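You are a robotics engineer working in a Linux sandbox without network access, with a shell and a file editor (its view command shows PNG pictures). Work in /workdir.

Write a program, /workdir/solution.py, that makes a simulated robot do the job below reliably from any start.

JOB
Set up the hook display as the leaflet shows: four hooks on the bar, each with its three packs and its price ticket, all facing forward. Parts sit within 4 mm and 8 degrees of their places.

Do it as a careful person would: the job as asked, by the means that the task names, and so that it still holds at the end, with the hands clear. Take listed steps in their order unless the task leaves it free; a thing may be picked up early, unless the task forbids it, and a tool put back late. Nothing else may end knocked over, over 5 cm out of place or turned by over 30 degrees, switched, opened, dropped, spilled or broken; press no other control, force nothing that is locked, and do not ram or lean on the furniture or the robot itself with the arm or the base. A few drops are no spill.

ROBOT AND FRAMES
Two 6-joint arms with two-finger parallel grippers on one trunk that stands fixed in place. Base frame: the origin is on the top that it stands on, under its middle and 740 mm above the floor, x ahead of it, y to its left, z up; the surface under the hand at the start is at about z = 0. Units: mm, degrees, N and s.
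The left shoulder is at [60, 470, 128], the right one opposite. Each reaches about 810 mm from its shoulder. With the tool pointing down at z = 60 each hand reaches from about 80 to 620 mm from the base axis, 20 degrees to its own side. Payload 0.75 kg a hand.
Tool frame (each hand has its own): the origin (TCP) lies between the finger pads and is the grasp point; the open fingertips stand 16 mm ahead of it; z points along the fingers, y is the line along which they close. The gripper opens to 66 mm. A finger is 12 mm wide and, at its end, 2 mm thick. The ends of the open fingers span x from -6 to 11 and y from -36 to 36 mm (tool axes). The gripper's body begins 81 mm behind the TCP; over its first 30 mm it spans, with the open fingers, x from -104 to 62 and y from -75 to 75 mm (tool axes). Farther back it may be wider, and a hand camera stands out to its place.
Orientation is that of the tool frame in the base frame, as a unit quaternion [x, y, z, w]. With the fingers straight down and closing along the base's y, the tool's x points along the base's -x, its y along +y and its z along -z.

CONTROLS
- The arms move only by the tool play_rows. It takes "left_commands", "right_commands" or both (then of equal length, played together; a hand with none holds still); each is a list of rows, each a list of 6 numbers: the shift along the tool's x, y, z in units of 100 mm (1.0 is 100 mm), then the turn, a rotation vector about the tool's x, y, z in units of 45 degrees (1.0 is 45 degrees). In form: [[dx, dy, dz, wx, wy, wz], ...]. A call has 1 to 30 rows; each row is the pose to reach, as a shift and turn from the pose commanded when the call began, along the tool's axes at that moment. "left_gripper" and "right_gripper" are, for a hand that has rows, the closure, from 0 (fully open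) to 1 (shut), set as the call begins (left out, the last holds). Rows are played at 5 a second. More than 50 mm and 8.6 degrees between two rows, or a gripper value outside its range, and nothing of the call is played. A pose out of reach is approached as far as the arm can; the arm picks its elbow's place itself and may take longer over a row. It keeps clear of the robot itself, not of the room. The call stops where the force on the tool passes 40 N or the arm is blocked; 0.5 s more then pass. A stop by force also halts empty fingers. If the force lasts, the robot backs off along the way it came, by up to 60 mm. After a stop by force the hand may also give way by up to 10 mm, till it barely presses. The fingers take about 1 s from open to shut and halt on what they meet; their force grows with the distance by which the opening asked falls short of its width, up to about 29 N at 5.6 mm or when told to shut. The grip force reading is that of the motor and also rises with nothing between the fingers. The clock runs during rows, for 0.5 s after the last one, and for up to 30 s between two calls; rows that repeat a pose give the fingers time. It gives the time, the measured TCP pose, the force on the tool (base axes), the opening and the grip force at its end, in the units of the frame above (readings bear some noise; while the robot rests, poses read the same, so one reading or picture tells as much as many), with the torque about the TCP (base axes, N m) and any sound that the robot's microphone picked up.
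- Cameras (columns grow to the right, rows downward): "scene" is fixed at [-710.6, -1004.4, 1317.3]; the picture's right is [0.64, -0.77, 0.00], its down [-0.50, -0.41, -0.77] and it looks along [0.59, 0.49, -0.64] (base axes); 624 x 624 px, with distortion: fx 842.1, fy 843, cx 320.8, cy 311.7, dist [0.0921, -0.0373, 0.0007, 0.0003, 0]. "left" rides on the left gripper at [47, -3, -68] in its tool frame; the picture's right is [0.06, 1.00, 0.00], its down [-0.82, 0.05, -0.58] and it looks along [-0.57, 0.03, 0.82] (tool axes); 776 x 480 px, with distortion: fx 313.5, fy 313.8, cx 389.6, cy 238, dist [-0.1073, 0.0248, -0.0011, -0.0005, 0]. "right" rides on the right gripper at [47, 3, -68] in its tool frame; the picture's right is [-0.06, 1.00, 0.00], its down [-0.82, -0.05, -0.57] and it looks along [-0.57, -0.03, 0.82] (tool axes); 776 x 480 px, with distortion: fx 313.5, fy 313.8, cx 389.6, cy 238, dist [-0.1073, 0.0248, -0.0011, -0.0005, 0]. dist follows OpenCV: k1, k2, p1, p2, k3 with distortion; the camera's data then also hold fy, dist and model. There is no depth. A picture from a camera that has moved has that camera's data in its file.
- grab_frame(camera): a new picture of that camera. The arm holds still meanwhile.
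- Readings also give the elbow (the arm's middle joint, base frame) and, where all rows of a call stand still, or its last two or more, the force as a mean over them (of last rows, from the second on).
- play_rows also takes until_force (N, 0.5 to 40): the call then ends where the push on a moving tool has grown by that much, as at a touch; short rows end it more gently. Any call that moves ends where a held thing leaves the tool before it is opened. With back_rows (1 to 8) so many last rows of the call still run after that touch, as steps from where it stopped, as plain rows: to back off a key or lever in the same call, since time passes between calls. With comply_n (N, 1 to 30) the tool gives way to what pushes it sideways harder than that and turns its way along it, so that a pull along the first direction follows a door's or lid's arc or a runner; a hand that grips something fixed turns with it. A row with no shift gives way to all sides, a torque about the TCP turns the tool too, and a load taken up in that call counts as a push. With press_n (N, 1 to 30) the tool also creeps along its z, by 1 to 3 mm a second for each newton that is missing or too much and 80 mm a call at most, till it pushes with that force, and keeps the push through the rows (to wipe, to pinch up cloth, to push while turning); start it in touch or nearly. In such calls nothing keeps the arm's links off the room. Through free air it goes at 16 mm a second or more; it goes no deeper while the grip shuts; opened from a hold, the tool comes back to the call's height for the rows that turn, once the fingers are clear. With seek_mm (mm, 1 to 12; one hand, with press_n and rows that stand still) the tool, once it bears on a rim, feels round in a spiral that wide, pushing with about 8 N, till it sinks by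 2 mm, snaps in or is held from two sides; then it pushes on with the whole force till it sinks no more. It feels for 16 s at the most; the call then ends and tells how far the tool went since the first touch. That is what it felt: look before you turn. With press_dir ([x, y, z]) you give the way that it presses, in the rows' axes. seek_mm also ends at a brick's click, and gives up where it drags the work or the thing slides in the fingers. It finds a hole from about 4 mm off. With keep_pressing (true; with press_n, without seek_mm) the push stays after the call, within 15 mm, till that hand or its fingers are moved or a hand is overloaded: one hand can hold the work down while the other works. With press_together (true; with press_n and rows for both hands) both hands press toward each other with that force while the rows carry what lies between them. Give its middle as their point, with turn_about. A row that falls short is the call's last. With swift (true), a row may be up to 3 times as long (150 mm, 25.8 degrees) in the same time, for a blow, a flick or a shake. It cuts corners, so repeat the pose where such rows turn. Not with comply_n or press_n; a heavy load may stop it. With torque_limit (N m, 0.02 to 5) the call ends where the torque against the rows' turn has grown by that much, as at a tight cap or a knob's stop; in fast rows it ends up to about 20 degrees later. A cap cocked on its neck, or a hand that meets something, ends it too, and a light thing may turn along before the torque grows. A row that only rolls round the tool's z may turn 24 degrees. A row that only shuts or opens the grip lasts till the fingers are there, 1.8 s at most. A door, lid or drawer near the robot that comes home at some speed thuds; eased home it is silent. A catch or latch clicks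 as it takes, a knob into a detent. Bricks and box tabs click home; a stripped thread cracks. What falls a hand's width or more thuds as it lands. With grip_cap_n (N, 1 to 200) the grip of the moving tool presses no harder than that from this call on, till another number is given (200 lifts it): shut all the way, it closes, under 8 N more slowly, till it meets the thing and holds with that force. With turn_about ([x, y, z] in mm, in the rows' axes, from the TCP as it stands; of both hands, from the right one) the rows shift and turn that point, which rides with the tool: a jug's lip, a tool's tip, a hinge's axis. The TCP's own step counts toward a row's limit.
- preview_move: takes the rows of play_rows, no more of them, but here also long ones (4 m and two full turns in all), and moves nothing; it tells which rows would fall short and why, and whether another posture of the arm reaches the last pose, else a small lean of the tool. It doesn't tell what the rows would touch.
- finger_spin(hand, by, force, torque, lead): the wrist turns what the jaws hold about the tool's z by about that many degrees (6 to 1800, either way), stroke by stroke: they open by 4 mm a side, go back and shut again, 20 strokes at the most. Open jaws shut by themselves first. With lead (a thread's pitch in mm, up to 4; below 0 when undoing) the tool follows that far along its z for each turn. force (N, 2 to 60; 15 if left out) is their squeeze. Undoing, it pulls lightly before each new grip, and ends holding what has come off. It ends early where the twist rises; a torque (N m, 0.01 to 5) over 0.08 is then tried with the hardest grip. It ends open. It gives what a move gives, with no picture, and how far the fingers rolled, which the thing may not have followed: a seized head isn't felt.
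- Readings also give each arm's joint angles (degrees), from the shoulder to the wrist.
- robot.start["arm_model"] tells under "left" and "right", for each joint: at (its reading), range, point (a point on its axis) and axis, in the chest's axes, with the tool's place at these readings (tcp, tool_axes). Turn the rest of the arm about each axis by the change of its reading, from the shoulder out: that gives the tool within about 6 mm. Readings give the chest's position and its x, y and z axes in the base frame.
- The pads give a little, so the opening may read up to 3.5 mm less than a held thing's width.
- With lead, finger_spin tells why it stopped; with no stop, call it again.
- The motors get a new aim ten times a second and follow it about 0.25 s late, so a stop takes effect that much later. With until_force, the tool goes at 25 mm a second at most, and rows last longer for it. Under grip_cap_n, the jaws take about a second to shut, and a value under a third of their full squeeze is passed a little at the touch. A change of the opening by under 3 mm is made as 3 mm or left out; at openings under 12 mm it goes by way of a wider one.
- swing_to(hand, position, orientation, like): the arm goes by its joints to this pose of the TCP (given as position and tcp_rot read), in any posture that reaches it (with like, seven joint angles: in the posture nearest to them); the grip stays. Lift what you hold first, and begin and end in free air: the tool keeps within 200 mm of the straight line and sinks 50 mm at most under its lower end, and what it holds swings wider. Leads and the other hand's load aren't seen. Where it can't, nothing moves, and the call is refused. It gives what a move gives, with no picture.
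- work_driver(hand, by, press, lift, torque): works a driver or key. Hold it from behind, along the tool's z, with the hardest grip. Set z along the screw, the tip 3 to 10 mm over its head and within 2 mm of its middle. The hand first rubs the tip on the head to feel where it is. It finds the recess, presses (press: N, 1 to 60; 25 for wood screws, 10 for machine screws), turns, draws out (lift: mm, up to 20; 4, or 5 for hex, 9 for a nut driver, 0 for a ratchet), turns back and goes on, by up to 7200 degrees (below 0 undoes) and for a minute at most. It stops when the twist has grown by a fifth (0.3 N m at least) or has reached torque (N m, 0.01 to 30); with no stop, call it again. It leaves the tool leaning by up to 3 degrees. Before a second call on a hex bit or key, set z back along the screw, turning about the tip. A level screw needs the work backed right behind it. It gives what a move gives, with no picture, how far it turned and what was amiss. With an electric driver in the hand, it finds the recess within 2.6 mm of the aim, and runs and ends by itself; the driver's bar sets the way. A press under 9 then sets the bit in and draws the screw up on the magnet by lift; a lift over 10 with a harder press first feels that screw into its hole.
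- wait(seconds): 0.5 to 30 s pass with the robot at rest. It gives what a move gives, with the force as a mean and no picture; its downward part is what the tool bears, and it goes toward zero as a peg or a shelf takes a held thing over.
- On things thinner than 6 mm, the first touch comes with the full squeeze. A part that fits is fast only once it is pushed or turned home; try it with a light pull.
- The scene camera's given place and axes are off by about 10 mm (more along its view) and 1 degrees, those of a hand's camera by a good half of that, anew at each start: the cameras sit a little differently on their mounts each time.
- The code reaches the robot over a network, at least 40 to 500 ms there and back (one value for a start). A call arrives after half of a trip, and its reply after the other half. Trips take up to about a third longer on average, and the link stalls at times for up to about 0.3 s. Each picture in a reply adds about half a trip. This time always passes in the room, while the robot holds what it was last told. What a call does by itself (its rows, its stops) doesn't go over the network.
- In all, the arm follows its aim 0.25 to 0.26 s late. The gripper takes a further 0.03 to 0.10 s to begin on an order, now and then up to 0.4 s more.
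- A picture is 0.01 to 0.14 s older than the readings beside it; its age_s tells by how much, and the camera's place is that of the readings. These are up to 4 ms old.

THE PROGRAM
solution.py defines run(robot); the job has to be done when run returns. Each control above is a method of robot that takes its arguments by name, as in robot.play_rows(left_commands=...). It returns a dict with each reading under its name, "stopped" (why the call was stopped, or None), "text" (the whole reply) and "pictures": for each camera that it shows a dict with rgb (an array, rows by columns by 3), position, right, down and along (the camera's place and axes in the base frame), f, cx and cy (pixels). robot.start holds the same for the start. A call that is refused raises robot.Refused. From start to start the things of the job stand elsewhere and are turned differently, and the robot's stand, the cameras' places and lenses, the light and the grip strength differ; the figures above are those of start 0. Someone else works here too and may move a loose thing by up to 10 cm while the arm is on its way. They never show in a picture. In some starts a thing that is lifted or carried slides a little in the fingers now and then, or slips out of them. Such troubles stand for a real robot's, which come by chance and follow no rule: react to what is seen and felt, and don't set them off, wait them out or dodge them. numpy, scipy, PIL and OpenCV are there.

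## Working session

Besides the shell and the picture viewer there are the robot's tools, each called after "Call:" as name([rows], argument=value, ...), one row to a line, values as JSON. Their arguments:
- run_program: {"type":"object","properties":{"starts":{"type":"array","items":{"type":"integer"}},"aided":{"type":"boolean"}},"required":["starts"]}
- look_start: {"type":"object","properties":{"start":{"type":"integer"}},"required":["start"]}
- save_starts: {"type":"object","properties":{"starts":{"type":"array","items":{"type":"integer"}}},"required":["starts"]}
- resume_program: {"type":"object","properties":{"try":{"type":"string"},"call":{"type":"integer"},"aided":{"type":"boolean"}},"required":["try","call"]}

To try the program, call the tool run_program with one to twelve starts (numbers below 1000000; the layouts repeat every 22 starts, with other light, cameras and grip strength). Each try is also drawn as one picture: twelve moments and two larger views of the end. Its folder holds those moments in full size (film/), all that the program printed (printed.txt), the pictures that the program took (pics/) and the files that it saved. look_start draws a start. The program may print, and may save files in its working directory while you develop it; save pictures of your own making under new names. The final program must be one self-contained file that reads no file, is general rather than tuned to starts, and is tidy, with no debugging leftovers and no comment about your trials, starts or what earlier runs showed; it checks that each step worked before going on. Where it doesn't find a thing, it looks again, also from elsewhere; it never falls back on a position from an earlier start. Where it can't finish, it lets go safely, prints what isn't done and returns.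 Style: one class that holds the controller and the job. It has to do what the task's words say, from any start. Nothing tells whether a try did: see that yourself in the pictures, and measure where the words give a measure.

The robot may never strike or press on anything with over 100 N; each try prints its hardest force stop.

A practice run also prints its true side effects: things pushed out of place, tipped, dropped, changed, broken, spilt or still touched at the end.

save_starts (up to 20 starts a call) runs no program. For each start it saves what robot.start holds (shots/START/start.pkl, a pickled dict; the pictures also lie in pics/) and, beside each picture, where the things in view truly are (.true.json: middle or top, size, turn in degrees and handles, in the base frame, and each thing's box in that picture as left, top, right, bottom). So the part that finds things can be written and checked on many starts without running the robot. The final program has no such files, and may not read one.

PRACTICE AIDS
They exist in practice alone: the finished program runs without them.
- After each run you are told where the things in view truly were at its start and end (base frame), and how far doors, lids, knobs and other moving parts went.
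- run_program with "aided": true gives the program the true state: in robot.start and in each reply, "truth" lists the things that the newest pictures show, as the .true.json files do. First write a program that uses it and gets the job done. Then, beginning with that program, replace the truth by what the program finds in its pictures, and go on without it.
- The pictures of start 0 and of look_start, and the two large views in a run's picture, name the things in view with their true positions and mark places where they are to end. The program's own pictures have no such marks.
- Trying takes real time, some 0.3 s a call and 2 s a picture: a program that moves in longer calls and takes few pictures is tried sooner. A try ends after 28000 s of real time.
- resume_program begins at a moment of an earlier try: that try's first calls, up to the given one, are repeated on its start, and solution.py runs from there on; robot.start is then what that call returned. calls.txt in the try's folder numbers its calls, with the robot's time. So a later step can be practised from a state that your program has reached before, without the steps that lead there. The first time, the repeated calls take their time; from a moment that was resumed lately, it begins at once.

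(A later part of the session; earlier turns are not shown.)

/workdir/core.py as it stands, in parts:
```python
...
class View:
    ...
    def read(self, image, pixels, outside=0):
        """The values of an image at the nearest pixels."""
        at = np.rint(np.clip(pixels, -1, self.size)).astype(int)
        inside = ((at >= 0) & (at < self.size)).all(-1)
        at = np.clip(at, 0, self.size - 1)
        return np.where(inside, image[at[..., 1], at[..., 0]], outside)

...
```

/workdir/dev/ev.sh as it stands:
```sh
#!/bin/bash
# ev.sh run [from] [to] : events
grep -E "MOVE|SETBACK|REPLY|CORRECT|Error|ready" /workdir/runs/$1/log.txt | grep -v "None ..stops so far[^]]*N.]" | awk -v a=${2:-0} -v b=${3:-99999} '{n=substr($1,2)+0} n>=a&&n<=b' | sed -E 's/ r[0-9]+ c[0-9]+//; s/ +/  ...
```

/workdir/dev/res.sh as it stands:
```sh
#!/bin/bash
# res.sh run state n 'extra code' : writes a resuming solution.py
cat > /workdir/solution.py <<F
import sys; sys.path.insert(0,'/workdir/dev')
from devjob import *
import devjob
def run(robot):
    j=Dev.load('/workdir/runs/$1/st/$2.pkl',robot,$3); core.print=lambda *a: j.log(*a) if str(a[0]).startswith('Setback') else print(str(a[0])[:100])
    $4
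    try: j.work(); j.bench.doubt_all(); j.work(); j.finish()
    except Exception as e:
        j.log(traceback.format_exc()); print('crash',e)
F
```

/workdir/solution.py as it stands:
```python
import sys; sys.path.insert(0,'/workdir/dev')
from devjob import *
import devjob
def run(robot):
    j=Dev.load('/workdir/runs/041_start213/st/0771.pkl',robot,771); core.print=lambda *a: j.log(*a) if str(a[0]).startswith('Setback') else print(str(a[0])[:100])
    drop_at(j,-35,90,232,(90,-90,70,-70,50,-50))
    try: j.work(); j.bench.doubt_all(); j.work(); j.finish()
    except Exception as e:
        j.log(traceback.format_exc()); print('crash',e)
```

View /workdir/runs/045_start213/film.png

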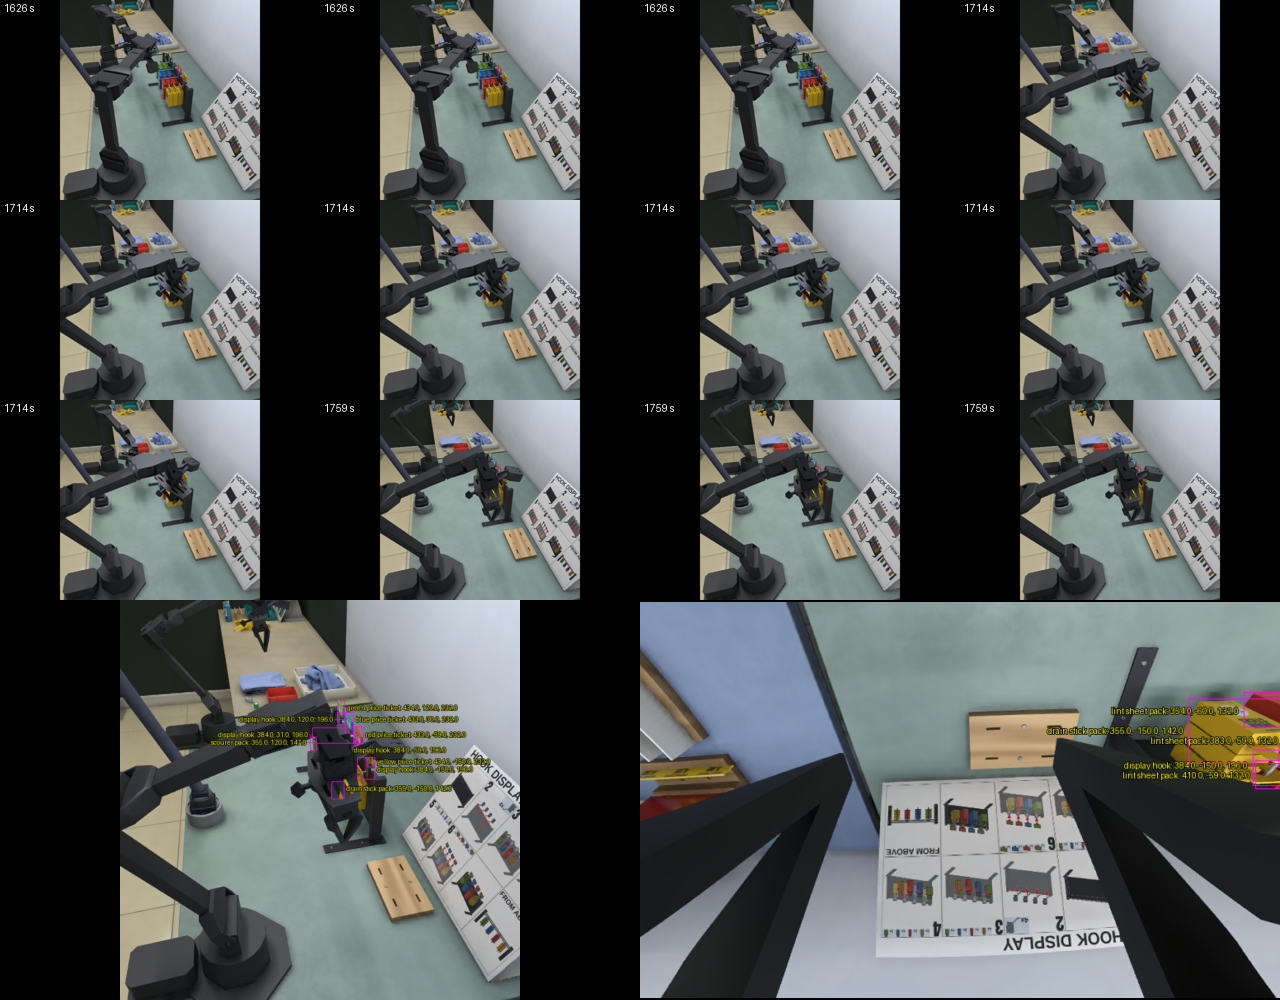

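```bash
cd /workdir && dev/res.sh 041_start213 0771 771 'drop_at(j,-40,88,222,(90,-90,70,-70,50,-50))'; dev/ev.sh 044_start213 | head
```

```text
[773 t1633] INJECTED DROP MOVE [-34 89 241]
[774 t1635] REPLY None ['heard: thud']
[777 t1641] SETBACK a blue ticket slipped out of the left hand
[778 t1641] DROPPED MOVE []
[796 t1674] NO MOVE for ['blue ticket'] missing []
[818 t1750] NO MOVE for ['blue ticket'] missing []
[884 t1919] NO MOVE for ['blue ticket'] missing []
[909 t2004] CORRECT green pack 3 [1.8 0.6 -2.5 -0.4 -0.1 -0.2]
[912 t2008] CORRECTED green pack 3 [1.6 0.6 -2.5 -0.4 -0.1 -0.1] 
[916 t2017] CORRECT green pack 3 [1.8 0.5 -2.7 -0.3 -0.2 0.2]
```

Call:
resume_program(try="041_start213", call=771, aided=true)

```text
start 213: the program ran to its end; ended at 2077 s after 231 calls; force stops 0; side effects: none; picture: runs/046_start213/film.png
truly, at the start (base frame, mm): green price ticket middle [412.0, -428.0, 27.0], turned -90.0 degrees; scourer pack middle [-32.0, -340.0, 52.0], turned 1.0 degrees; scourer pack middle [142.0, 70.0, 52.0], turned 99.0 degrees; scourer pack middle [375.0, -21.0, 52.0], turned -70.0 degrees; display hook middle [494.0, 321.0, 23.0], turned 76.0 degrees; blue price ticket middle [412.0, -332.0, 27.0], turned -90.0 degrees; rim block pack middle [386.0, 82.0, 62.0], turned 50.0 degrees; rim block pack middle [248.0, -36.0, 62.0], turned 172.0 degrees; rim block pack middle [340.0, 384.0, 62.0], turned -102.0 degrees; display hook middle [420.0, 501.0, 23.0], turned 156.0 degrees; red price ticket middle [468.0, -428.0, 27.0], turned -90.0 degrees; lint sheet pack middle [232.0, -274.0, 67.0], turned 172.0 degrees; lint sheet pack middle [522.0, 190.0, 67.0], turned -161.0 degrees; display hook middle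 [261.0, 61.0, 23.0], turned -1.0 degrees; yellow price ticket middle [468.0, -332.0, 27.0], turned -90.0 degrees; drain stick pack middle [300.0, 510.0, 57.0], turned 32.0 degrees
truly, at the end (base frame, mm): display hook middle [384.0, 120.0, 196.0], turned -90.0 degrees; green price ticket middle [434.0, 120.0, 232.0], turned -90.0 degrees; scourer pack middle [353.0, 121.0, 147.0], turned -90.0 degrees; display hook middle [384.0, -59.0, 196.0], turned -90.0 degrees; blue price ticket middle [433.0, 31.0, 232.0], turned -89.0 degrees; rim block pack middle [410.0, 31.0, 137.0], turned -90.0 degrees; rim block pack middle [383.0, 31.0, 137.0], turned -90.0 degrees; rim block pack middle [353.0, 31.0, 137.0], turned -90.0 degrees; display hook middle [384.0, 31.0, 196.0], turned -90.0 degrees; red price ticket middle [433.0, -59.0, 232.0], turned -90.0 degrees; lint sheet pack middle [410.0, -59.0, 132.0], turned -90.0 degrees; lint sheet pack middle [354.0, -60.0, 132.0], turned -90.0 degrees; lint sheet pack middle [383.0, -59.0, 132.0], turned -90.0 degrees; display hook middle [384.0, -150.0, 196.0], turned -90.0 degrees; yellow price ticket middle [434.0, -150.0, 232.0], turned -90.0 degrees; drain stick pack middle [355.0, -150.0, 142.0], turned -90.0 degrees
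The display is set up.
```

```bash
cd /workdir; dev/ev.sh 046_start213; cat runs/046_start213/printed.txt | head -20; grep FINAL runs/046_start213/log.txt | cut -c20-
```

```text
[773 t1634] INJECTED DROP MOVE [-39 88 231]
[774 t1636] REPLY None ['heard: thud']
[777 t1641] SETBACK a blue ticket slipped out of the left hand
[778 t1641] DROPPED MOVE [([391, 78, 23], -176, 180)]
[794 t1673] MOVE left blue pack [354 24 136] -> [131 -102 91] cost 9.9 a [0.3 0. -1. ] c [-0. -1. -0.] plan 41s
[811 t1736] MOVE left green pack [356 114 145] -> [231 -127 71] cost 12 a [0.3 0. -0.9] c [0. 1. 0.] plan 3.1s
[827 t1766] MOVE left blue pack [383 23 136 ] -> [331 272 91] cost 0.9 a [0.3 0. -1. ] c [-0. -1. -0.] plan 2.1s
[846 t1800] MOVE left blue ticket [391 70 23] -> [231 -2.4 33 ] cost 11 a [-0. 0.7 0.7] c [1. 0. -0.] plan 5.8s
[863 t1835] MOVE left blue pack [332 272 62] -> blue pack 2 cost 0.7 a [0.3 0. -1. ] c [-0. -1. -0.] plan 0.4s
[887 t1873] MOVE left blue pack [128 -103 60] -> blue pack 3 cost 0.3 a [0.3 0. -1. ] c [-0. -1. -0.] plan 0.4s
[897 t1893] REPLY stopped in row 5 (left hand): the held thing left the tool
[899 t1897] SETBACK a blue pack slipped out of the left hand
[903 t1903] MOVE left blue pack [136 -118 61] -> blue pack 3 cost 0.4 a [0.3 0. -1. ] c [0. 1. 0.] plan 0.5s
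[925 t1934] MOVE left green pack [229 -127 50] -> green pack 3 cost 1.0 a [0.7 0. -0.7] c [0. 1. 0.] plan 0.4s
[945 t1968] MOVE right blue ticket [234 -4.7 23] -> [171 31 244] HANDOVER cost 6.6 a [0. 0.5 0.9] c [1. 0. 0.] plan 1.3s
[972 t2019] MOVE left blue ticket [171 42 244] -> blue ticket cost 0.9 a [0. -0.5 -0.9] c [1. 0. -0.] plan 0.0s
The display is set up.
9] FINAL hook 1 [-0.2  1.1 -1.7  0.  -2.2  0.2] True
9] FINAL hook 2 [-0.3  1.  -1.7 -0.  -2.   0.1] True
9] FINAL hook 3 [-0.2  0.2 -1.7 -0.  -1.9  0.4] True
9] FINAL hook 4 [ 0.2  0.1 -1.6  0.  -2.6 -0. ] True
9] FINAL green pack 1 [ 0.9  1.  -1.7  0.1  0.1  0.1] True
9] FINAL blue pack 1 [ 0.4  0.9 -0.8  0.2  0.   0.1] True
9] FINAL red pack 1 [ 0.3  0.2 -1.4 -0.   0.  -0. ] True
9] FINAL yellow pack 1 [ 0.7 -0.  -1.1 -0.2 -0.2 -0.3] True
9] FINAL green pack 2 [ 0.6  0.8 -1.7 -0.5 -0.5 -0. ] True
9] FINAL blue pack 2 [ 0.7  1.4 -1.8  0.2  0.   0. ] True
9] FINAL red pack 2 [ 1.1  0.3 -2.3  0.2 -0.1  0. ] True
9] FINAL yellow pack 2 [ 0.   0.3 -1.8  0.  -0.   0.1] True
9] FINAL green pack 3 [-1.2  1.4 -2.8  1.3 -0.2  0.2] True
9] FINAL blue pack 3 [-0.2  1.4 -2.8  0.5 -0.2 -0.2] True
9] FINAL red pack 3 [ 0.9  0.  -2.9  0.1 -0.1  0. ] True
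9] FINAL yellow pack 3 [ 1.3 -0.1 -2.7  0.  -0.1  0.2] True
9] FINAL green ticket [-1.2  0.8  0.5 -0.1 -2.3 -0.8] True
9] FINAL blue ticket [-1.4  1.2  0.1 -0.1 -2.3  0.1] True
9] FINAL red ticket [-1.3  0.9 -0.  -0.  -2.1 -0.7] True
9] FINAL yellow ticket [-1.3  0.5 -0.1 -0.1 -1.7 -0.2] True
```

View /workdir/runs/046_start213/film.png

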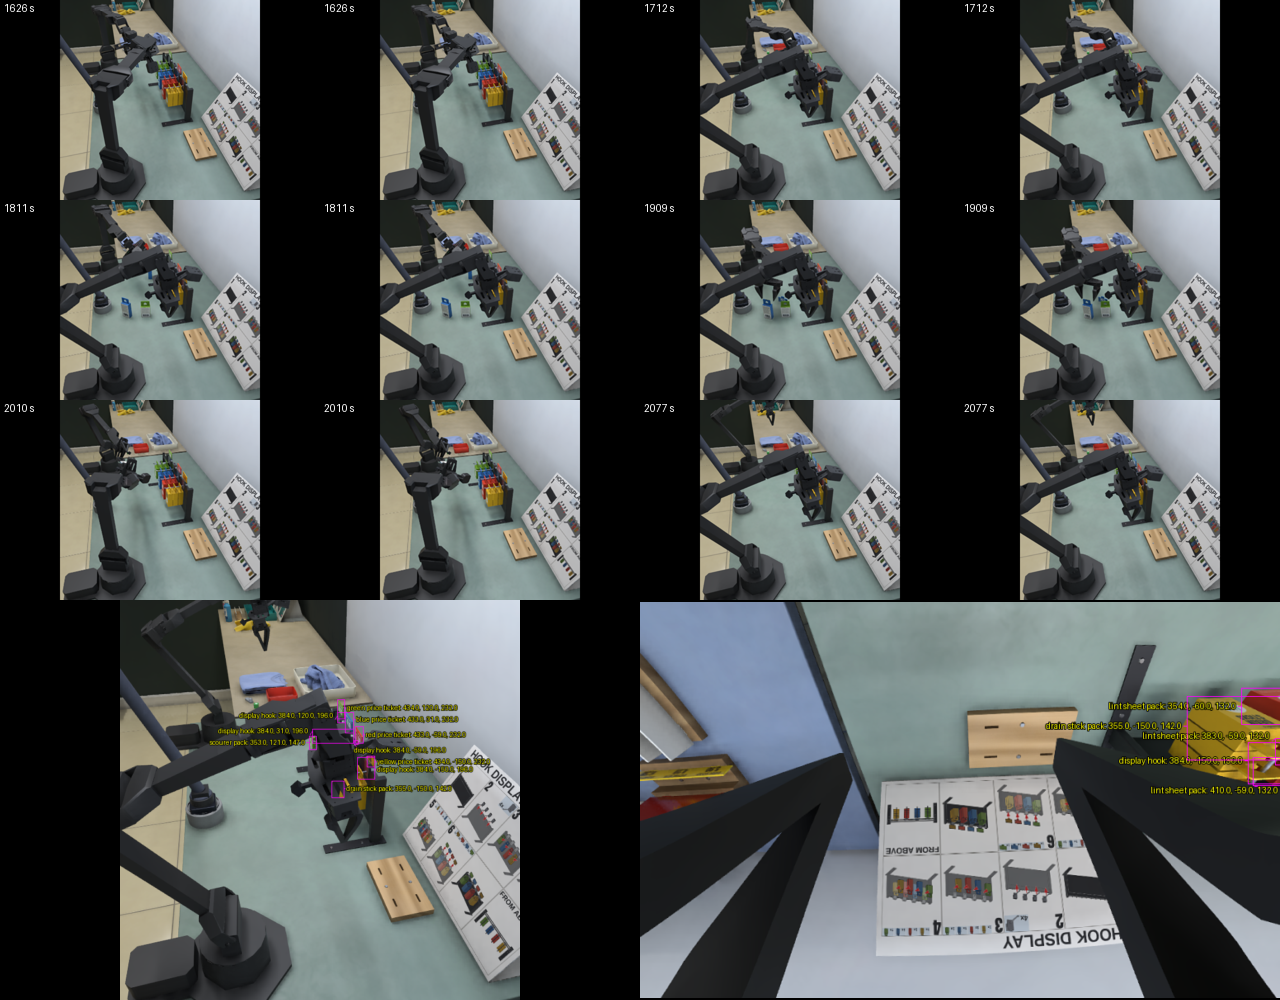

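```bash
cd /workdir && dev/res.sh 041_start213 0771 771 'drop_at(j,-45,0,232,(90,-90,70,-70,50,-50),18)'
```

```text
(no output)
```

Call:
resume_program(try="041_start213", call=771, aided=true)

```text
start 213: the program ran to its end; ended at 1789 s after 78 calls; force stops 0; side effects: none; picture: runs/047_start213/film.png
truly, at the start (base frame, mm): green price ticket middle [412.0, -428.0, 27.0], turned -90.0 degrees; scourer pack middle [-32.0, -340.0, 52.0], turned 1.0 degrees; scourer pack middle [142.0, 70.0, 52.0], turned 99.0 degrees; scourer pack middle [375.0, -21.0, 52.0], turned -70.0 degrees; display hook middle [494.0, 321.0, 23.0], turned 76.0 degrees; blue price ticket middle [412.0, -332.0, 27.0], turned -90.0 degrees; rim block pack middle [386.0, 82.0, 62.0], turned 50.0 degrees; rim block pack middle [248.0, -36.0, 62.0], turned 172.0 degrees; rim block pack middle [340.0, 384.0, 62.0], turned -102.0 degrees; display hook middle [420.0, 501.0, 23.0], turned 156.0 degrees; red price ticket middle [468.0, -428.0, 27.0], turned -90.0 degrees; lint sheet pack middle [232.0, -274.0, 67.0], turned 172.0 degrees; lint sheet pack middle [522.0, 190.0, 67.0], turned -161.0 degrees; display hook middle [261.0, 61.0, 23.0], turned -1.0 degrees; yellow price ticket middle [468.0, -332.0, 27.0], turned -90.0 degrees; drain stick pack middle [300.0, 510.0, 57.0], turned 32.0 degrees
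truly, at the end (base frame, mm): display hook middle [384.0, 120.0, 196.0], turned -90.0 degrees; green price ticket middle [434.0, 120.0, 232.0], turned -90.0 degrees; scourer pack middle [355.0, 120.0, 147.0], turned -90.0 degrees; scourer pack middle [411.0, 120.0, 147.0], turned -90.0 degrees; scourer pack middle [382.0, 120.0, 147.0], turned -90.0 degrees; display hook middle [384.0, -59.0, 196.0], turned -90.0 degrees; blue price ticket middle [433.0, 30.0, 232.0], turned -89.0 degrees; rim block pack middle [410.0, 31.0, 137.0], turned -90.0 degrees; rim block pack middle [382.0, 31.0, 137.0], turned -90.0 degrees; rim block pack middle [354.0, 31.0, 137.0], turned -90.0 degrees; display hook middle [384.0, 31.0, 196.0], turned -90.0 degrees; red price ticket middle [433.0, -59.0, 232.0], turned -90.0 degrees; lint sheet pack middle [410.0, -59.0, 132.0], turned -90.0 degrees; lint sheet pack middle [355.0, -60.0, 132.0], turned -90.0 degrees; lint sheet pack middle [383.0, -60.0, 132.0], turned -90.0 degrees; display hook middle [384.0, -150.0, 196.0], turned -90.0 degrees
The display is set up.
```

```bash
cd /workdir; dev/ev.sh 047_start213; cat runs/047_start213/printed.txt | head -20
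```

```text
[773 t1633] INJECTED DROP MOVE [-46 3.4 240]
[774 t1635] REPLY None ['heard: thud']
[777 t1641] SETBACK a blue ticket slipped out of the left hand
[778 t1641] DROPPED MOVE [([323, -33, 2.0], 87, 90)]
[782 t1646] MOVE left blue ticket [322 -40 1.6] -> [312 -40 1.6] cost 1.6 a [-0.8 0.1 0.6] c [-0.2 0.9 -0.5] plan 11s
[797 t1696] MOVE right blue ticket [190 33 1.6] -> [189 -16 199] HANDOVER cost 4.0 a [-1. 0. 0.] c [-0. -0. -1.] plan 1.2s
[821 t1736] MOVE left blue ticket [185 -9.5 203] -> blue ticket cost 1.0 a [-0. -0.6 -0.8] c [-1. 0. 0.] plan 0.0s
The display is set up.
```

```bash
cd /workdir; python -m pyflakes core.py 2>&1 | head; awk 'length>125' core.py | wc -l; awk '{print length}' core.py | sort -n | tail -3; cat runs/042_start135/printed.txt | cut -c1-200 | head -30
```

```text
python3.13: No module named pyflakes
4
127
127
132
Not done: hook 3, red pack 1, red pack 2, red pack 3, red ticket.
```

```bash
cd /workdir; awk 'length>125' core.py; python - <<'E'
import ast,re,collections
src=open('core.py').read(); t=ast.parse(src)
names=collections.Counter(re.findall(r'[A-Za-z_]\w*',src))
for n in ast.walk(t):
    if isinstance(n,(ast.FunctionDef,ast.ClassDef)) and names[n.name]<2: print('unused def',n.name)
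    if isinstance(n,ast.Attribute) and isinstance(n.ctx,ast.Store) and names[n.attr]<2: print('unused attr',n.attr)
    if isinstance(n,ast.Name) and isinstance(n.ctx,ast.Store) and names[n.id]<2: print('unused name',n.id)
for f in ast.walk(t):
    if isinstance(f,ast.FunctionDef):
        st={n.id for n in ast.walk(f) if isinstance(n,ast.Name) and isinstance(n.ctx,ast.Store)}|{a.arg for a in f.args.args}
        ld={n.id for n in ast.walk(f) if isinstance(n,ast.Name) and isinstance(n.ctx,ast.Load)}
        if st-ld-{'_','self'}: print(f.name,st-ld-{'_','self'})
E
ls runs | grep -E "start(3|25|47|69|91|113|135|19|41|63|85|107|129|201|217)$"
```

```text
        return Grip(tip, axes, self.width, FIRM + 0.7 + (skew / 27) ** 2, unit(np.cross(closing, normal)) * skew, self, shares)
            strictly = min(support + 0.1, painted + (0.05 if kind.name == 'pack' else 0.45), (support + min(painted, 1)) / 2 + 0.05)
            choices = {arm: [tool for tool in self.outlooks(arm, points) if not unread or unread.shows_face(tool @ arm.mount)]
            goals += itertools.islice(feasible([Move(grip.cost, arm, part, grip, (target,)) for grip in part.kind.firm]), most)
unused def __str__
011_start19
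013_start25
024_start3
026_start19
026_start3
027_start19
028_start3
029_start3
030_start3
034_start85
038_start113
041_start201
041_start217
042_start135
```

Call:
look_start(start=19)

```text
t: 0.0
left_position: [273.9, 93.8, 307.3]
left_tcp_rot: [0.002, 1.0, 0.01, -0.005]
left_contact_force: [-0.3, 0.5, -0.1]
left_wrist_torque: [0.02, -0.01, -0.03]
left_gripper_width: 65.9
left_gripper_force: 0.0
left_joint angles: [60.4, 20.8, 0.0, 45.8, 0.1, 114.8, 60.1]
left_elbow: [140.0, 329.0, 387.0]
right_position: [267.5, -109.5, 307.2]
right_tcp_rot: [-0.004, 1.0, -0.01, -0.006]
right_contact_force: [-0.5, 0.4, 0.2]
right_wrist_torque: [0.06, 0.02, -0.01]
right_gripper_width: 65.9
right_gripper_force: 0.0
right_joint angles: [60.1, 16.1, 0.0, 52.9, 0.0, 112.3, 59.7]
right_elbow: [130.1, -348.0, 400.1]
chest position: [0.2, -0.0, 127.9]
chest axes: [[1.0, 0.0, 0.0], [0.0, 1.0, 0.0], [0.0, 0.0, 1.0]]
pictures: runs/048_start19/pics/000_scene.png, runs/048_start19/pics/000_right.png, runs/048_start19/pics/000_left.png
```

View /workdir/runs/048_start19/pics/000_scene.png

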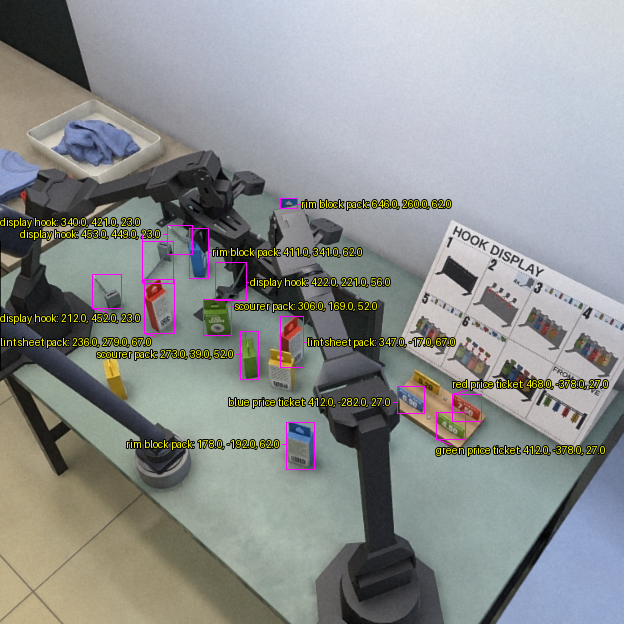

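```bash
cd /workdir; for r in 041_start201 041_start217 038_start113 034_start85; do echo == $r; dev/ev.sh $r | grep -v -E "pack.*-> .*pack|ticket.*->" | head -20; tail -2 runs/$r/printed.txt | cut -c1-200; done
```

```text
== 041_start201
[10 t17] ready True [437 -19 0. ] [array([7. , -0.5, -6.4, 0. , -0.1, 0.1]), array([-4.4, 2. , -7.8, 0.2, -0.2, -0. ])]
[10 t17] BEARINGS ready right inf
[38 t130] MOVE right red pack [360 -95 66] -> [207 -49 101] cost 1.4 a [0.3 0. -1. ] c [-0. -1. -0.] plan 16s
[55 t181] MOVE right blue pack [302 -112 61] -> [157 -124 91] cost 0.6 a [0.3 0. -1. ] c [0. 1. 0.] plan 2.9s
[71 t210] MOVE left blue pack [643 91 61] -> [232 175 91] cost 4.8 a [-0. -0.8 -0.7] c [1. -0. 0.] plan 2.5s
[89 t245] MOVE left hook [293 65 22] -> [87 106 31] cost 2.4 a [0.2 0. -1. ] c [0. 1. 0.] plan 3.7s
[106 t272] MOVE left hook [107 151 14] -> hook 1 cost 2.1 a [0.2 0. -1. ] c [0. 1. 0.] plan 2.3s
[131 t312] MOVE left hook [381 350 22] -> hook 2 cost 3.5 a [0.6 0. -0.8] c [0. 1. 0.] plan 1.9s
[152 t346] MOVE left hook [631 402 23] -> [83 -91 31] cost 4.3 a [0.1 0. -1. ] c [0. 1. 0.] plan 2.4s
[170 t379] MOVE right hook [107 -48 14] -> hook 4 cost 3.8 a [0.1 0. -1. ] c [-0. -1. -0.] plan 1.8s
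[194 t420] NO MOVE for ['hook 3'] missing []
[224 t525] NO MOVE for ['hook 3'] missing []
[243 t598] NO MOVE for ['hook 3'] missing []
[318 t794] MOVE right green pack [255 -217 50] -> [232 50 71] cost 1.0 a [0.3 0. -1. ] c [0. 1. 0.] plan 3.5s
[394 t927] MOVE right green pack [308 -502 51] -> [132 25 71] cost 1.4 a [0.3 0. -1. ] c [0. 1. 0.] plan 3.5s
[472 t1069] MOVE left green pack [190 384 51] -> [232 350 71] cost 2.5 a [0. 0.3 -1. ] c [1. 0. 0.] plan 3.2s
[619 t1306] NO MOVE for ['hook 3'] missing []
Not done: hook 3, red pack 1, red pack 2, red pack 3, red ticket.
== 041_start217
[10 t21] ready True [433 33 -0. ] [array([-0.8, 0.3, 1.3, 0.4, -0.1, -0.5]), array([2. , 1.7, 4.1, 0.2, -0.1, 0.3])]
[10 t21] BEARINGS ready right inf
[41 t148] MOVE left red pack [345 -17 67 ] -> [178 3.8 101] cost 1.9 a [0.3 0. -1. ] c [0. 1. 0.] plan 34s
[62 t214] MOVE left yellow pack [285 -43 57] -> [128 -96 81] cost 0.8 a [0.3 0. -1. ] c [0. 1. 0.] plan 3.9s
[79 t248] MOVE right yellow pack [491 -113 56] -> [228 -96 81] cost 4.0 a [0. 0.6 -0.8] c [-1. 0. -0.] plan 3.9s
[99 t288] MOVE left green pack [303 167 51] -> [203 128 71] cost 1.2 a [0.3 0. -1. ] c [0. 1. 0.] plan 1.9s
[116 t320] MOVE left green pack [270 35 52] -> [103 78 71] cost 0.9 a [0.3 0. -1. ] c [-0. -1. -0.] plan 1.7s
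[135 t356] MOVE left hook [337 420 22] -> hook 1 cost 2.0 a [0.1 0. -1. ] c [0. 1. 0.] plan 2.6s
[157 t400] MOVE left hook [209 451 22] -> hook 2 cost 3.3 a [0. -0.3 -1. ] c [-1. -0. -0.] plan 2.6s
[182 t435] MOVE left hook [450 449 22] -> [319 466 30 ] cost 6.7 a [0.5 0.4 -0.8] c [-0. -0.9 -0.5] plan 3.2s
[200 t465] MOVE left hook [355 506 15] -> hook 3 cost 3.3 a [0.7 0. -0.7] c [-0. -1. -0.] plan 2.0s
[226 t515] REPLY stopped in row 5 (left hand): the force on the tool passed its limit at 43 N 
[226 t515] SETBACK the left arm was stopped
[226 t515] CORRECT hook 2 [0.7 1.6 -1.6 0.1 -0.4 -0.1]
[242 t543] CORRECTED hook 2 [0.4 -0.4 -1.7 -0.1 -0.8 0.2] | true display hook [385, 80, 197] yaw -90 tilt 1
[242 t543] NO MOVE for ['hook 4'] missing []
[367 t1045] NO MOVE for ['hook 4'] missing ['hook']
[431 t1293] NO MOVE for ['hook 4'] missing []
[555 t1563] MOVE right blue pack [175 -196 61] -> [253 53 91] cost 2.0 a [0.3 0. -1. ] c [0. 1. 0.] plan 2.0s
[625 t1710] MOVE right green pack [291 -282 51] -> [228 3.8 71] cost 2.5 a [0.3 0. -1. ] c [-0. -1. -0.] plan 1.4s
Not done: hook 4, yellow pack 1, yellow pack 2, yellow pack 3, yellow ticket.
== 038_start113
[10 t17] ready True [438 -18 0. ] [array([-1.9, -4.5, -5.5, -0.1, 0.2, -0.1]), array([-1.7, 10, 3.4, -0.1, -0.2, 0.3])]
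[33 t103] MOVE right red pack [359 -95 66] -> [208 -98 101] cost 1.4 a [0.3 0. -1. ] c [-0. -1. -0.] plan 16s
[51 t151] MOVE left blue pack [643 91 61] -> [158 151 91] cost 4.3 a [0. -0.7 -0.7] c [1. 0. -0.] plan 2.8s
[72 t190] MOVE right blue pack [300 -115 59] -> [133 -48 91] cost 1.2 a [0.3 0. -1. ] c [0. 1. 0.] plan 2.2s
[90 t226] MOVE right hook [295 63 23 ] -> [127 -204 31] cost 2.7 a [0.1 0. -1. ] c [-0. -1. -0.] plan 3.7s
[108 t256] MOVE right hook [83 -223 15 ] -> hook 4 cost 2.0 a [0.1 0. -1. ] c [0. 1. 0.] plan 2.3s
[130 t292] MOVE left hook [381 350 22] -> hook 1 cost 2.7 a [0.2 0. -1. ] c [0. 1. 0.] plan 2.3s
[153 t330] MOVE left hook [630 403 22] -> [315 303 31] cost 3.4 a [0.1 0. -1. ] c [0. 1. 0.] plan 2.9s
[172 t359] MOVE left hook [359 326 15] -> hook 2 cost 2.8 a [0.6 0. -0.8] c [0. 1. 0.] plan 1.8s
[198 t398] NO MOVE for ['hook 3'] missing []
[198 t398] NO MOVE for ['hook 3'] missing []
[198 t398] NO MOVE for ['hook 3'] missing []
[245 t483] MOVE left green pack [191 385 51] -> [358 426 71] cost 2.7 a [0. 0.3 -1. ] c [1. 0. 0.] plan 3.6s
[321 t614] MOVE right green pack [257 -216 51] -> [233 1.6 71] cost 1.2 a [0.3 0. -1. ] c [0. 1. 0.] plan 2.0s
[399 t748] MOVE right green pack [309 -500 50] -> [108 -48 71] cost 3.8 a [0.3 0. -1. ] c [0. 1. 0.] plan 1.9s
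Not done: hook 3, red pack 1, red pack 2, red pack 3, red ticket.
== 034_start85
[10 t22] ready True [432 33 -0. ] [array([-1. , -1.9, -7. , -0.3, -0. , -0.7]), array([-1.3, -1.2, 0.3, 0.3, -0.3, -0.3])]
[82 t304] MOVE left red pack [346 -18 67] -> [177 -21 101] cost 1.7 a [0.3 0. -1. ] c [0. 1. 0.] plan 26s
[101 t361] MOVE right yellow pack [490 -114 56] -> [302 -396 81] cost 3.9 a [-0. 0.6 -0.8] c [-1. -0. 0.] plan 2.7s
[121 t403] MOVE right yellow pack [284 -44 56] -> [202 78 81] cost 0.7 a [0.3 0. -1. ] c [0. 1. 0.] plan 2.0s
[140 t439] MOVE right green pack [269 40 52] -> [102 78 71] cost 0.7 a [0.3 0. -1. ] c [0. 1. 0.] plan 1.8s
[157 t470] MOVE left green pack [302 168 51] -> [152 203 71] cost 1.2 a [0.3 0. -1. ] c [0. 1. 0.] plan 2.6s
[175 t507] MOVE left hook [337 421 22] -> hook 1 cost 2.0 a [0.1 0. -1. ] c [0. 1. 0.] plan 1.6s
[197 t546] MOVE left hook [208 452 22] -> hook 2 cost 3.3 a [0. -0.3 -1. ] c [-1. -0. -0.] plan 2.2s
[222 t583] MOVE left hook [452 449 23 ] -> [341 429 30 ] cost 6.6 a [0.5 0.4 -0.8] c [-0. -0.9 -0.5] plan 2.5s
[241 t614] MOVE left hook [355 482 16] -> hook 3 cost 3.1 a [0.7 0. -0.7] c [0. 1. 0.] plan 1.1s
[252 t632] SETBACK a hook does not show clearly
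[258 t649] MOVE left hook [355 483 16] -> hook 3 cost 3.1 a [0.7 0. -0.7] c [0. 1. 0.] plan 1.1s
[282 t692] NO MOVE for ['hook 4'] missing []
[282 t692] NO MOVE for ['hook 4'] missing []
 if COUNT['nomove']>1: raise SystemError('dev cap')
SystemError: dev cap
crash dev cap
```

```bash
cd /workdir && for r in 026_start19 026_start3 027_start19 028_start3 029_start3 030_start3; do echo == $r; ls runs/$r | tr '\n' ' '; wc -l runs/$r/calls.txt; W=200 dev/ev.sh $r 2>/dev/null| grep -v -E "pack.*-> .*pack|ticket.*->" | tail -6; tail -12 runs/$r/printed.txt | cut -c1-220; done
```

```text
== 026_start19
calls.txt film film.png keys.txt log.txt ov pics printed.txt solution.py st 175 runs/026_start19/calls.txt
[171 t446] MOVE left hook [410 126 22] -> hook 2 cost 3.2 a [0. -0.7 -0.7] c [1. -0. 0.] plan 0.0s
[172 t448] REPLY stopped in row 6 (left hand): the force on the tool passed its limit at 45 N 
[172 t448] SETBACK the left arm was stopped
[173 t454] REPLY stopped in row 6 (left hand): the force on the tool passed its limit at 40 N 
[174 t468] REPLY stopped in row 7 (left hand): the force on the tool passed its limit at 40 N 
[175 t471] REPLY stopped in row 6 (left hand): the force on the tool passed its limit at 40 N 
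Not done: hook 1, hook 2, hook 3, hook 4, green pack 1, blue pack 1, red pack 1, yellow pack 1, gree
== 026_start3
calls.txt film film.png keys.txt log.txt ov pics printed.txt solution.py st 122 runs/026_start3/calls.txt
[122 t321] MOVE left hook [431 164 51] -> [367 -0.9 31] cost 3.6 a [-0.1 -0.7 -0.7] c [1. -0.1 -0. ] plan 1.2s
[122 t321] SETBACK the left arm finds no clear route
[122 t321] MOVE left hook [431 164 51] -> [376 503 31] cost 4.0 a [-0.1 -0.7 -0.7] c [1. -0.1 -0. ] plan 1.0s
[122 t321] SETBACK the left arm finds no clear route
 if COUNT[str(e)]>4 or sum(COUNT.values())>12: raise SystemError('dev cap')
SystemError: dev cap
crash dev cap
== 027_start19
calls.txt film film.png log.txt ov pics printed.txt solution.py st 171 runs/027_start19/calls.txt
[170 t438] REPLY stopped in row 2 (left hand): the force on the tool passed its limit at 40 N 
[-0.9  0.4  0. ] [367.  152.2  45.3] [1.7, -1.9, 0.2]
0 [366.5 152.   45.2] [9.6, -13.6, 0.5] 15.8
1 [365.9 152.   45. ] [16.6, -20.6, -0.8] 16.0
2 [365.5 151.7  45. ] [23.2, -25.3, 0.0] 16.2
the left arm was stopped
| true display hook [411.0, 134.0, 16.0] yaw 65.0 tilt 9
== 028_start3
calls.txt film film.png log.txt ov pics printed.txt solution.py st 138 runs/028_start3/calls.txt
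5 [ 22.4 -22.4   4.1] [2.1, -1.3, -0.2] 16.0 -6.0
6 [ 25.8 -24.5  21. ] [-11.6, 4.0, 3.0] 15.6 -9.0
7 [ 22.5 -24.   -0.4] [5.6, -2.2, 2.9] 15.6 -6.0
8 [ 23.8 -24.8  14.6] [-8.4, 4.1, 3.1] 15.6 -8.0
9 [ 23.2 -24.7  -0.6] [6.9, -2.2, 4.2] 15.6 -6.0
10 [ 23.7 -26.7  13.9] [-3.2, 1.1, 3.2] 15.6 -7.0
11 [ 23.  -28.5   6.7] [-0.5, -0.6, 1.5] 15.6 -6.0
12 [ 21.  -27.4  -0.4] [2.5, -1.2, 0.4] 15.6 -5.0
13 [ 23.7 -31.3  16.2] [-7.9, 4.5, 3.0] 15.6 -7.0
| true display hook [452.0, 145.0, 45.0] yaw -128.0 tilt 8 [[ 47.2 134.3  28.5]
 [-21.1 188.7  43.2]
 [-29.7 195.4  49.4]]
== 029_start3
calls.txt film film.png log.txt ov pics printed.txt solution.py st 140 runs/029_start3/calls.txt
11 [ -0.1 177.7  28.7] [-8.4, 1.6, 0.7] 15.6
12 [  1.8 176.   27.6] [8.0, -4.5, -2.5] 15.6
13 [  9.8 176.5  28. ] [-8.9, 2.8, -0.2] 15.6
14 [  9.8 174.8  29.3] [-8.2, 2.8, -1.1] 15.6
15 [  9.6 173.   28.6] [-3.5, -0.1, -1.0] 15.6
16 [  9.4 170.4  28.1] [-1.0, 0.1, -1.1] 15.6
17 [  9.3 169.3  26.6] [-7.0, 1.1, -1.8] 15.6
the left arm is not where it was sent
| true display hook [490.0, 154.0, 32.0] yaw -105.0 tilt 12 [[ 93.4 158.4  12.3]
 [ 10.4 180.9  33.6]
 [  0.4 183.4  40.6]]
== 030_start3
calls.txt film film.png log.txt ov pics printed.txt solution.py st 139 runs/030_start3/calls.txt
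15 [  9.6 171.9  25. ] [-10.5, 2.8, -5.1] [-0.05, -0.3, -0.1] [-19.7  68.1  35.2 -42.7  84.9  86. ] [ 0.5 -0.1 -0.7 -0.3 -0.8 -0.5] [16.8  2.8 34.5]
16 [  9.5 169.5  25.6] [-5.2, 0.7, -2.3] [-0.04, 0.04, -0.4] [-19.9  67.9  35.3 -42.7  84.6  85.5] [ 1.1 -0.1 -0.5 -0.5 -1.5 -0.8] [21.8  7.2 34.2]
17 [  9.6 168.1  26.6] [-12.7, 3.6, -4.6] [-0.05, -0.13, -0.37] [-19.8  67.3  36.3 -42.7  83.8  84.8] [ 1.5  0.2 -1.1 -0.7 -1.8 -0.8] [26.5  9.8 33.9]
the left arm is not where it was sent
18 [  9.5 166.8  27.1] [-28.5, 8.1, -1.7] [0.02, -0.29, -0.37] [-19.8  67.1  36.8 -42.8  83.5  84.1] [ 2.   0.2 -1.1 -0.8 -2.5 -0.8] [ 4.4 -0.2 17.7]
t: 349.4
left_position: [541.0, 153.4, 27.9]
left_tcp_rot: [0.692, 0.624, -0.336, 0.14]
left_contact_force: [-28.5, 8.1, -1.7]
left_wrist_torque: [0.02, -0.29, -0.37]
left_gripper_width: 15.6
left_gri
```

```bash
cd /workdir && sed -n 1,135p src/b_things.py
```

```text
# --------------------------------------------------------------------------------------- things

COLOURS = ('green', 'blue', 'red', 'yellow')  # from left to right on the leaflet
NOTCHES = (135, 45, -45, -135)  # along the bar, from its middle
PACK_SIZES = {'green': (50, 104), 'blue': (46, 124), 'red': (44, 134), 'yellow': (48, 114)}
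HUES = {  # middle and span of the hue; least saturation where it is vivid, and where it has a sheen
    'green': (85, 24, 0.33, 0.24), 'blue': (213, 16, 0.23, 0.19),
    'red': (5, 16, 0.33, 0.24), 'yellow': (45, 11, 0.5, 0.3)}
TABLE_COLOUR = np.array([0.89, 1, 0.95])  # red, green and blue
PACK_PLACES = (17, 45, 73)  # of each pack's middle, in front of its hook's plate
HALF_TURN = pose(rotation=turn(Z * 180))
HEADSTAND = pose(Z * 33, turn(X * 180))  # of a ticket: its card stays where it is
TOLERANCE = (4, 8)  # mm and degrees
BAR_TOP = 205.0
FIRM = 2  # grips that cost less than this are good enough to fit a part
HEADROOM = 150.0  # no loose thing is as tall as this
HANG = 21.3  # from the middle of the prong down to the carton that hangs on it
PLATE = 8.2  # from the middle of a hook's head to its front
PRONG = np.array([(-PLATE, 0, -17.2), (-96.7, 0, -14.3), (-108.3, 0, -9.6)])  # root, bend and tip


def on_prong(ahead):
    """The middle of the prong, so far in front of the plate."""
    return PRONG[0] + unit(PRONG[1] - PRONG[0]) * ahead


def stand_shape():
    """Origin: on the table under the middle of the bar."""
    top = BAR_TOP
    solids = [prism([(-5, 173), (5, 173), (5, top - 3), (2.5, top), (-2.5, top), (-5, top - 3)], 1, -190.5, 190.5),
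              block((13, 18), (-190.5, 190.5), (2.5, 182.4))]
    for s in (1, -1):
        solids += [block((-9.7, 20), (s * 190.5, s * 205.5), (2.5, 208.1)),
                   block((-135.5, 35.4), (s * 183, s * 213.6), (0, 2.5))]
        solids += [prism([(y + s * 16.9, top), (y + s * 24, top), (y + s * 21.5, top + 4.9),
                          (y + s * 19.4, top + 4.9)], 0, -5, 5) for y in NOTCHES]
    return Shape(solids, 1.0, may_graze=True)


def rail_shape():
    solids = [block((-5, 5), (-120.5, 120.5), (43, 71.8))]
    for s in (1, -1):
        solids += [block((-7.7, 7.7), (s * 120.5, s * 129.6), (2.5, 78)),
                   block((-30.3, 30.3), (s * 112.8, s * 137.1), (0, 2.5))]
    return Shape(solids, 1.5, may_graze=True)


def leaflet_shape():
    """Origin: the middle of its lower edge. Only its front is used to find it."""
    shape = Shape([prism([(0, 2), (190, 0), (152, 264)], 1, -215, 215)], 1.5)
    shape.real &= shape.points @ (264, 0, -152) < 1
    return shape


def hook_shape():
    """Origin: the middle of the seat that rests on the bar."""
    wide = (-15, 15)
    return Shape([block((-PLATE, -5.5), wide, (-30, 0)),
                  prism([(5.5, 0), (PLATE, 0), (PLATE, -16.2), (7.3, -16.2), (5.5, -13.7)], 1, *wide),
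                  block((-PLATE, -2), wide, (0, 16)), block((2, PLATE), wide, (0, 16)),
                  block((-2, 2), (10.7, 15), (0, 16)), block((-2, 2), (-15, -10.7), (0, 16)),
                  block((-2, 2), (-10.7, 10.7), (0, 2)),
                  rod(PRONG[0], PRONG[1] - X / 2, 2.5), rod(PRONG[1], PRONG[2], 2.5)], 0.7)


def pack_shape(width, height):
    """Origin: the middle of the carton's top, where the tab with the hole stands."""
    solids = [block((-13, 13), (-width / 2, width / 2), (32.3 - height, 0)), block((-1, 1), (-8, 8), (0, 6))]
    for s in (1, -1):
        solids += [block((-1, 1), (s * 8, s * (width / 2 - 2)), (0, 32.3)),
                   prism([(0, 25), (s * 8, 17), (s * 8, 32.3), (0, 32.3)], 0, -1, 1)]
    return Shape(solids, 0.8)


def ticket_shape():
    """Origin: the middle of the card's lower edge, where the stem begins."""
    return Shape([block((-1.5, 1.5), (-31, 31), (0, 33)), block((-1.5, 1.5), (-10, 10), (-13, 0))], 0.7)


def finger_shape(side):
    """One finger in tool axes, with its pad at y = 0."""
    rings = np.array([[(-2.5, 0, 16), (7.5, 0, 16), (7.5, 1.5, 16), (-2.5, 1.5, 16)],
                      [(-14.8, 3.4, -18.5), (14.1, 3.8, -18.5), (14.4, 16.9, -18.5), (-14.8, 16.9, -18.5)],
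                      [(-28, 6, -54), (28, 5, -54), (28, 26, -54), (-28, 26, -54)],
                      [(-24, 6, -81), (24, 5, -81), (24, 28, -81), (-24, 28, -81)]]) * [1, side, 1]
    shape = Shape([Solid(a, b) for a, b in zip(rings, rings[1:])], 0.5, may_graze=True)
    shape.real &= shape.points[:, 2] > -17
    return shape


def fingers(width):
    return [(FINGERS[side], pose(Y * side * width / 2)) for side in (1, -1)]


def hand(tool, width):
    return [(shape, tool @ at) for shape, at in fingers(width)] + [(HAND, tool)]


STAND, HOOK = stand_shape(), hook_shape()
RACK = Shape([block((-50, 50), (-85, 85), (0, 15.7))], 1, may_graze=True)
FIXTURES = {  # each with the place, from the stand, near which it is looked for, and how widely
    'rail': (rail_shape(), (50, 385, 0), 6), 'rack': (RACK, (5, -365, 0), 6),
    'leaflet': (leaflet_shape(), (85, -410, 0), 18)}
RACK_SOCKETS = [(x, y, 17) for x in (-28, 28) for y in (-48, 48)]
TABLE = np.array([(-500, -650), (300, 650)])  # its corners, from the stand
DISPLAY = Shape([block((-112, 10), (-162, 162), (60, 225))], 4)  # the space that hooks and packs will fill
SIDES = [Shape([block(x, (-190, 190), (0, 182))], 8) for x in ((13, 150), (-120, 18))]  # the panel and what is beyond it
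WALL = Shape([block((300, 340), (-900, 900), (0, 700))], 50)
MAST = Shape([rod((-10, 0, 0), (-10, 0, 95), 58), rod((0, 0, 80), (-170, 0, 640), 42)], 6)
SOCKET = Shape([rod((0, 0, 0), (0, 0, 14), 112), rod((0, 0, 0), (0, 0, 170), 74),
                block((-190, 0), (-70, 70), (0, 60))], 6)
SELF_GUARD = Shape([rod((0, 0, 0), (0, 0, 90), 118)], 6)  # where the robot does not let its own hand go
NEIGHBOURS = Shape([block((-420, 300), y, (0, z)) for y, z in (((655, 700), 45), ((695, 1100), 130),
                                                               ((-800, -655), 30), ((-1100, -800), 300))], 25)
FINGERTIP = np.array([2.5, 0, 16])  # its middle, in tool axes
FINGERS = {side: finger_shape(side) for side in (1, -1)}
YOKE = Shape([block((-26, 26), (-77, 77), (-108, -80))], 4)
HAND = Shape(YOKE.solids + [block((-40, 38), (-28, 28), (-100, -81)), block((36, 66), (-15, 15), (-96, -63)),
                            block((-107, -36), (-26, 26), (-146, -96)), block((-41, 22), (-28, 28), (-140, -100))], 4)
SQUARE = np.array([(-1, -1, 1), (1, -1, 1), (1, 1, 1), (-1, 1, 1)])
SPINE = Shape([block((-3, 3), (-3, 3), (-200, 10))], 4)  # the hand's middle line
WRIST = Shape([block((-41, 19), (-30, 30), (22, 62)), block((-20, 20), (-32, 32), (-26, 22))], 4)
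CUFF = Shape([block((-23, 23), (-43, 27), (-113, -42)), block((-22, 22), (-28, 28), (-42, 20))], 4)
FOREARM = Shape([Solid(SQUARE * (32, 42, 40), SQUARE * (19, 19, 195)), block((-32, 32), (-42, 42), (-30, 40))], 4)
UPPER_ARM = Shape([rod((0, 0, 140), (0, 0, 320), 42)], 8)


class Grip:
    """A way to hold a part: the tool's pose in the part's frame, and the width between the pads.
    Fingers that meet the part askew may turn it square as they close, which gives the other pose."""

    def __init__(self, tip, axes, width, cost, skew=(0, 0, 0), hold=None, shares=None):
        self.hold, self.shares = hold, shares  # what it was made from, unless it is a usual one
```

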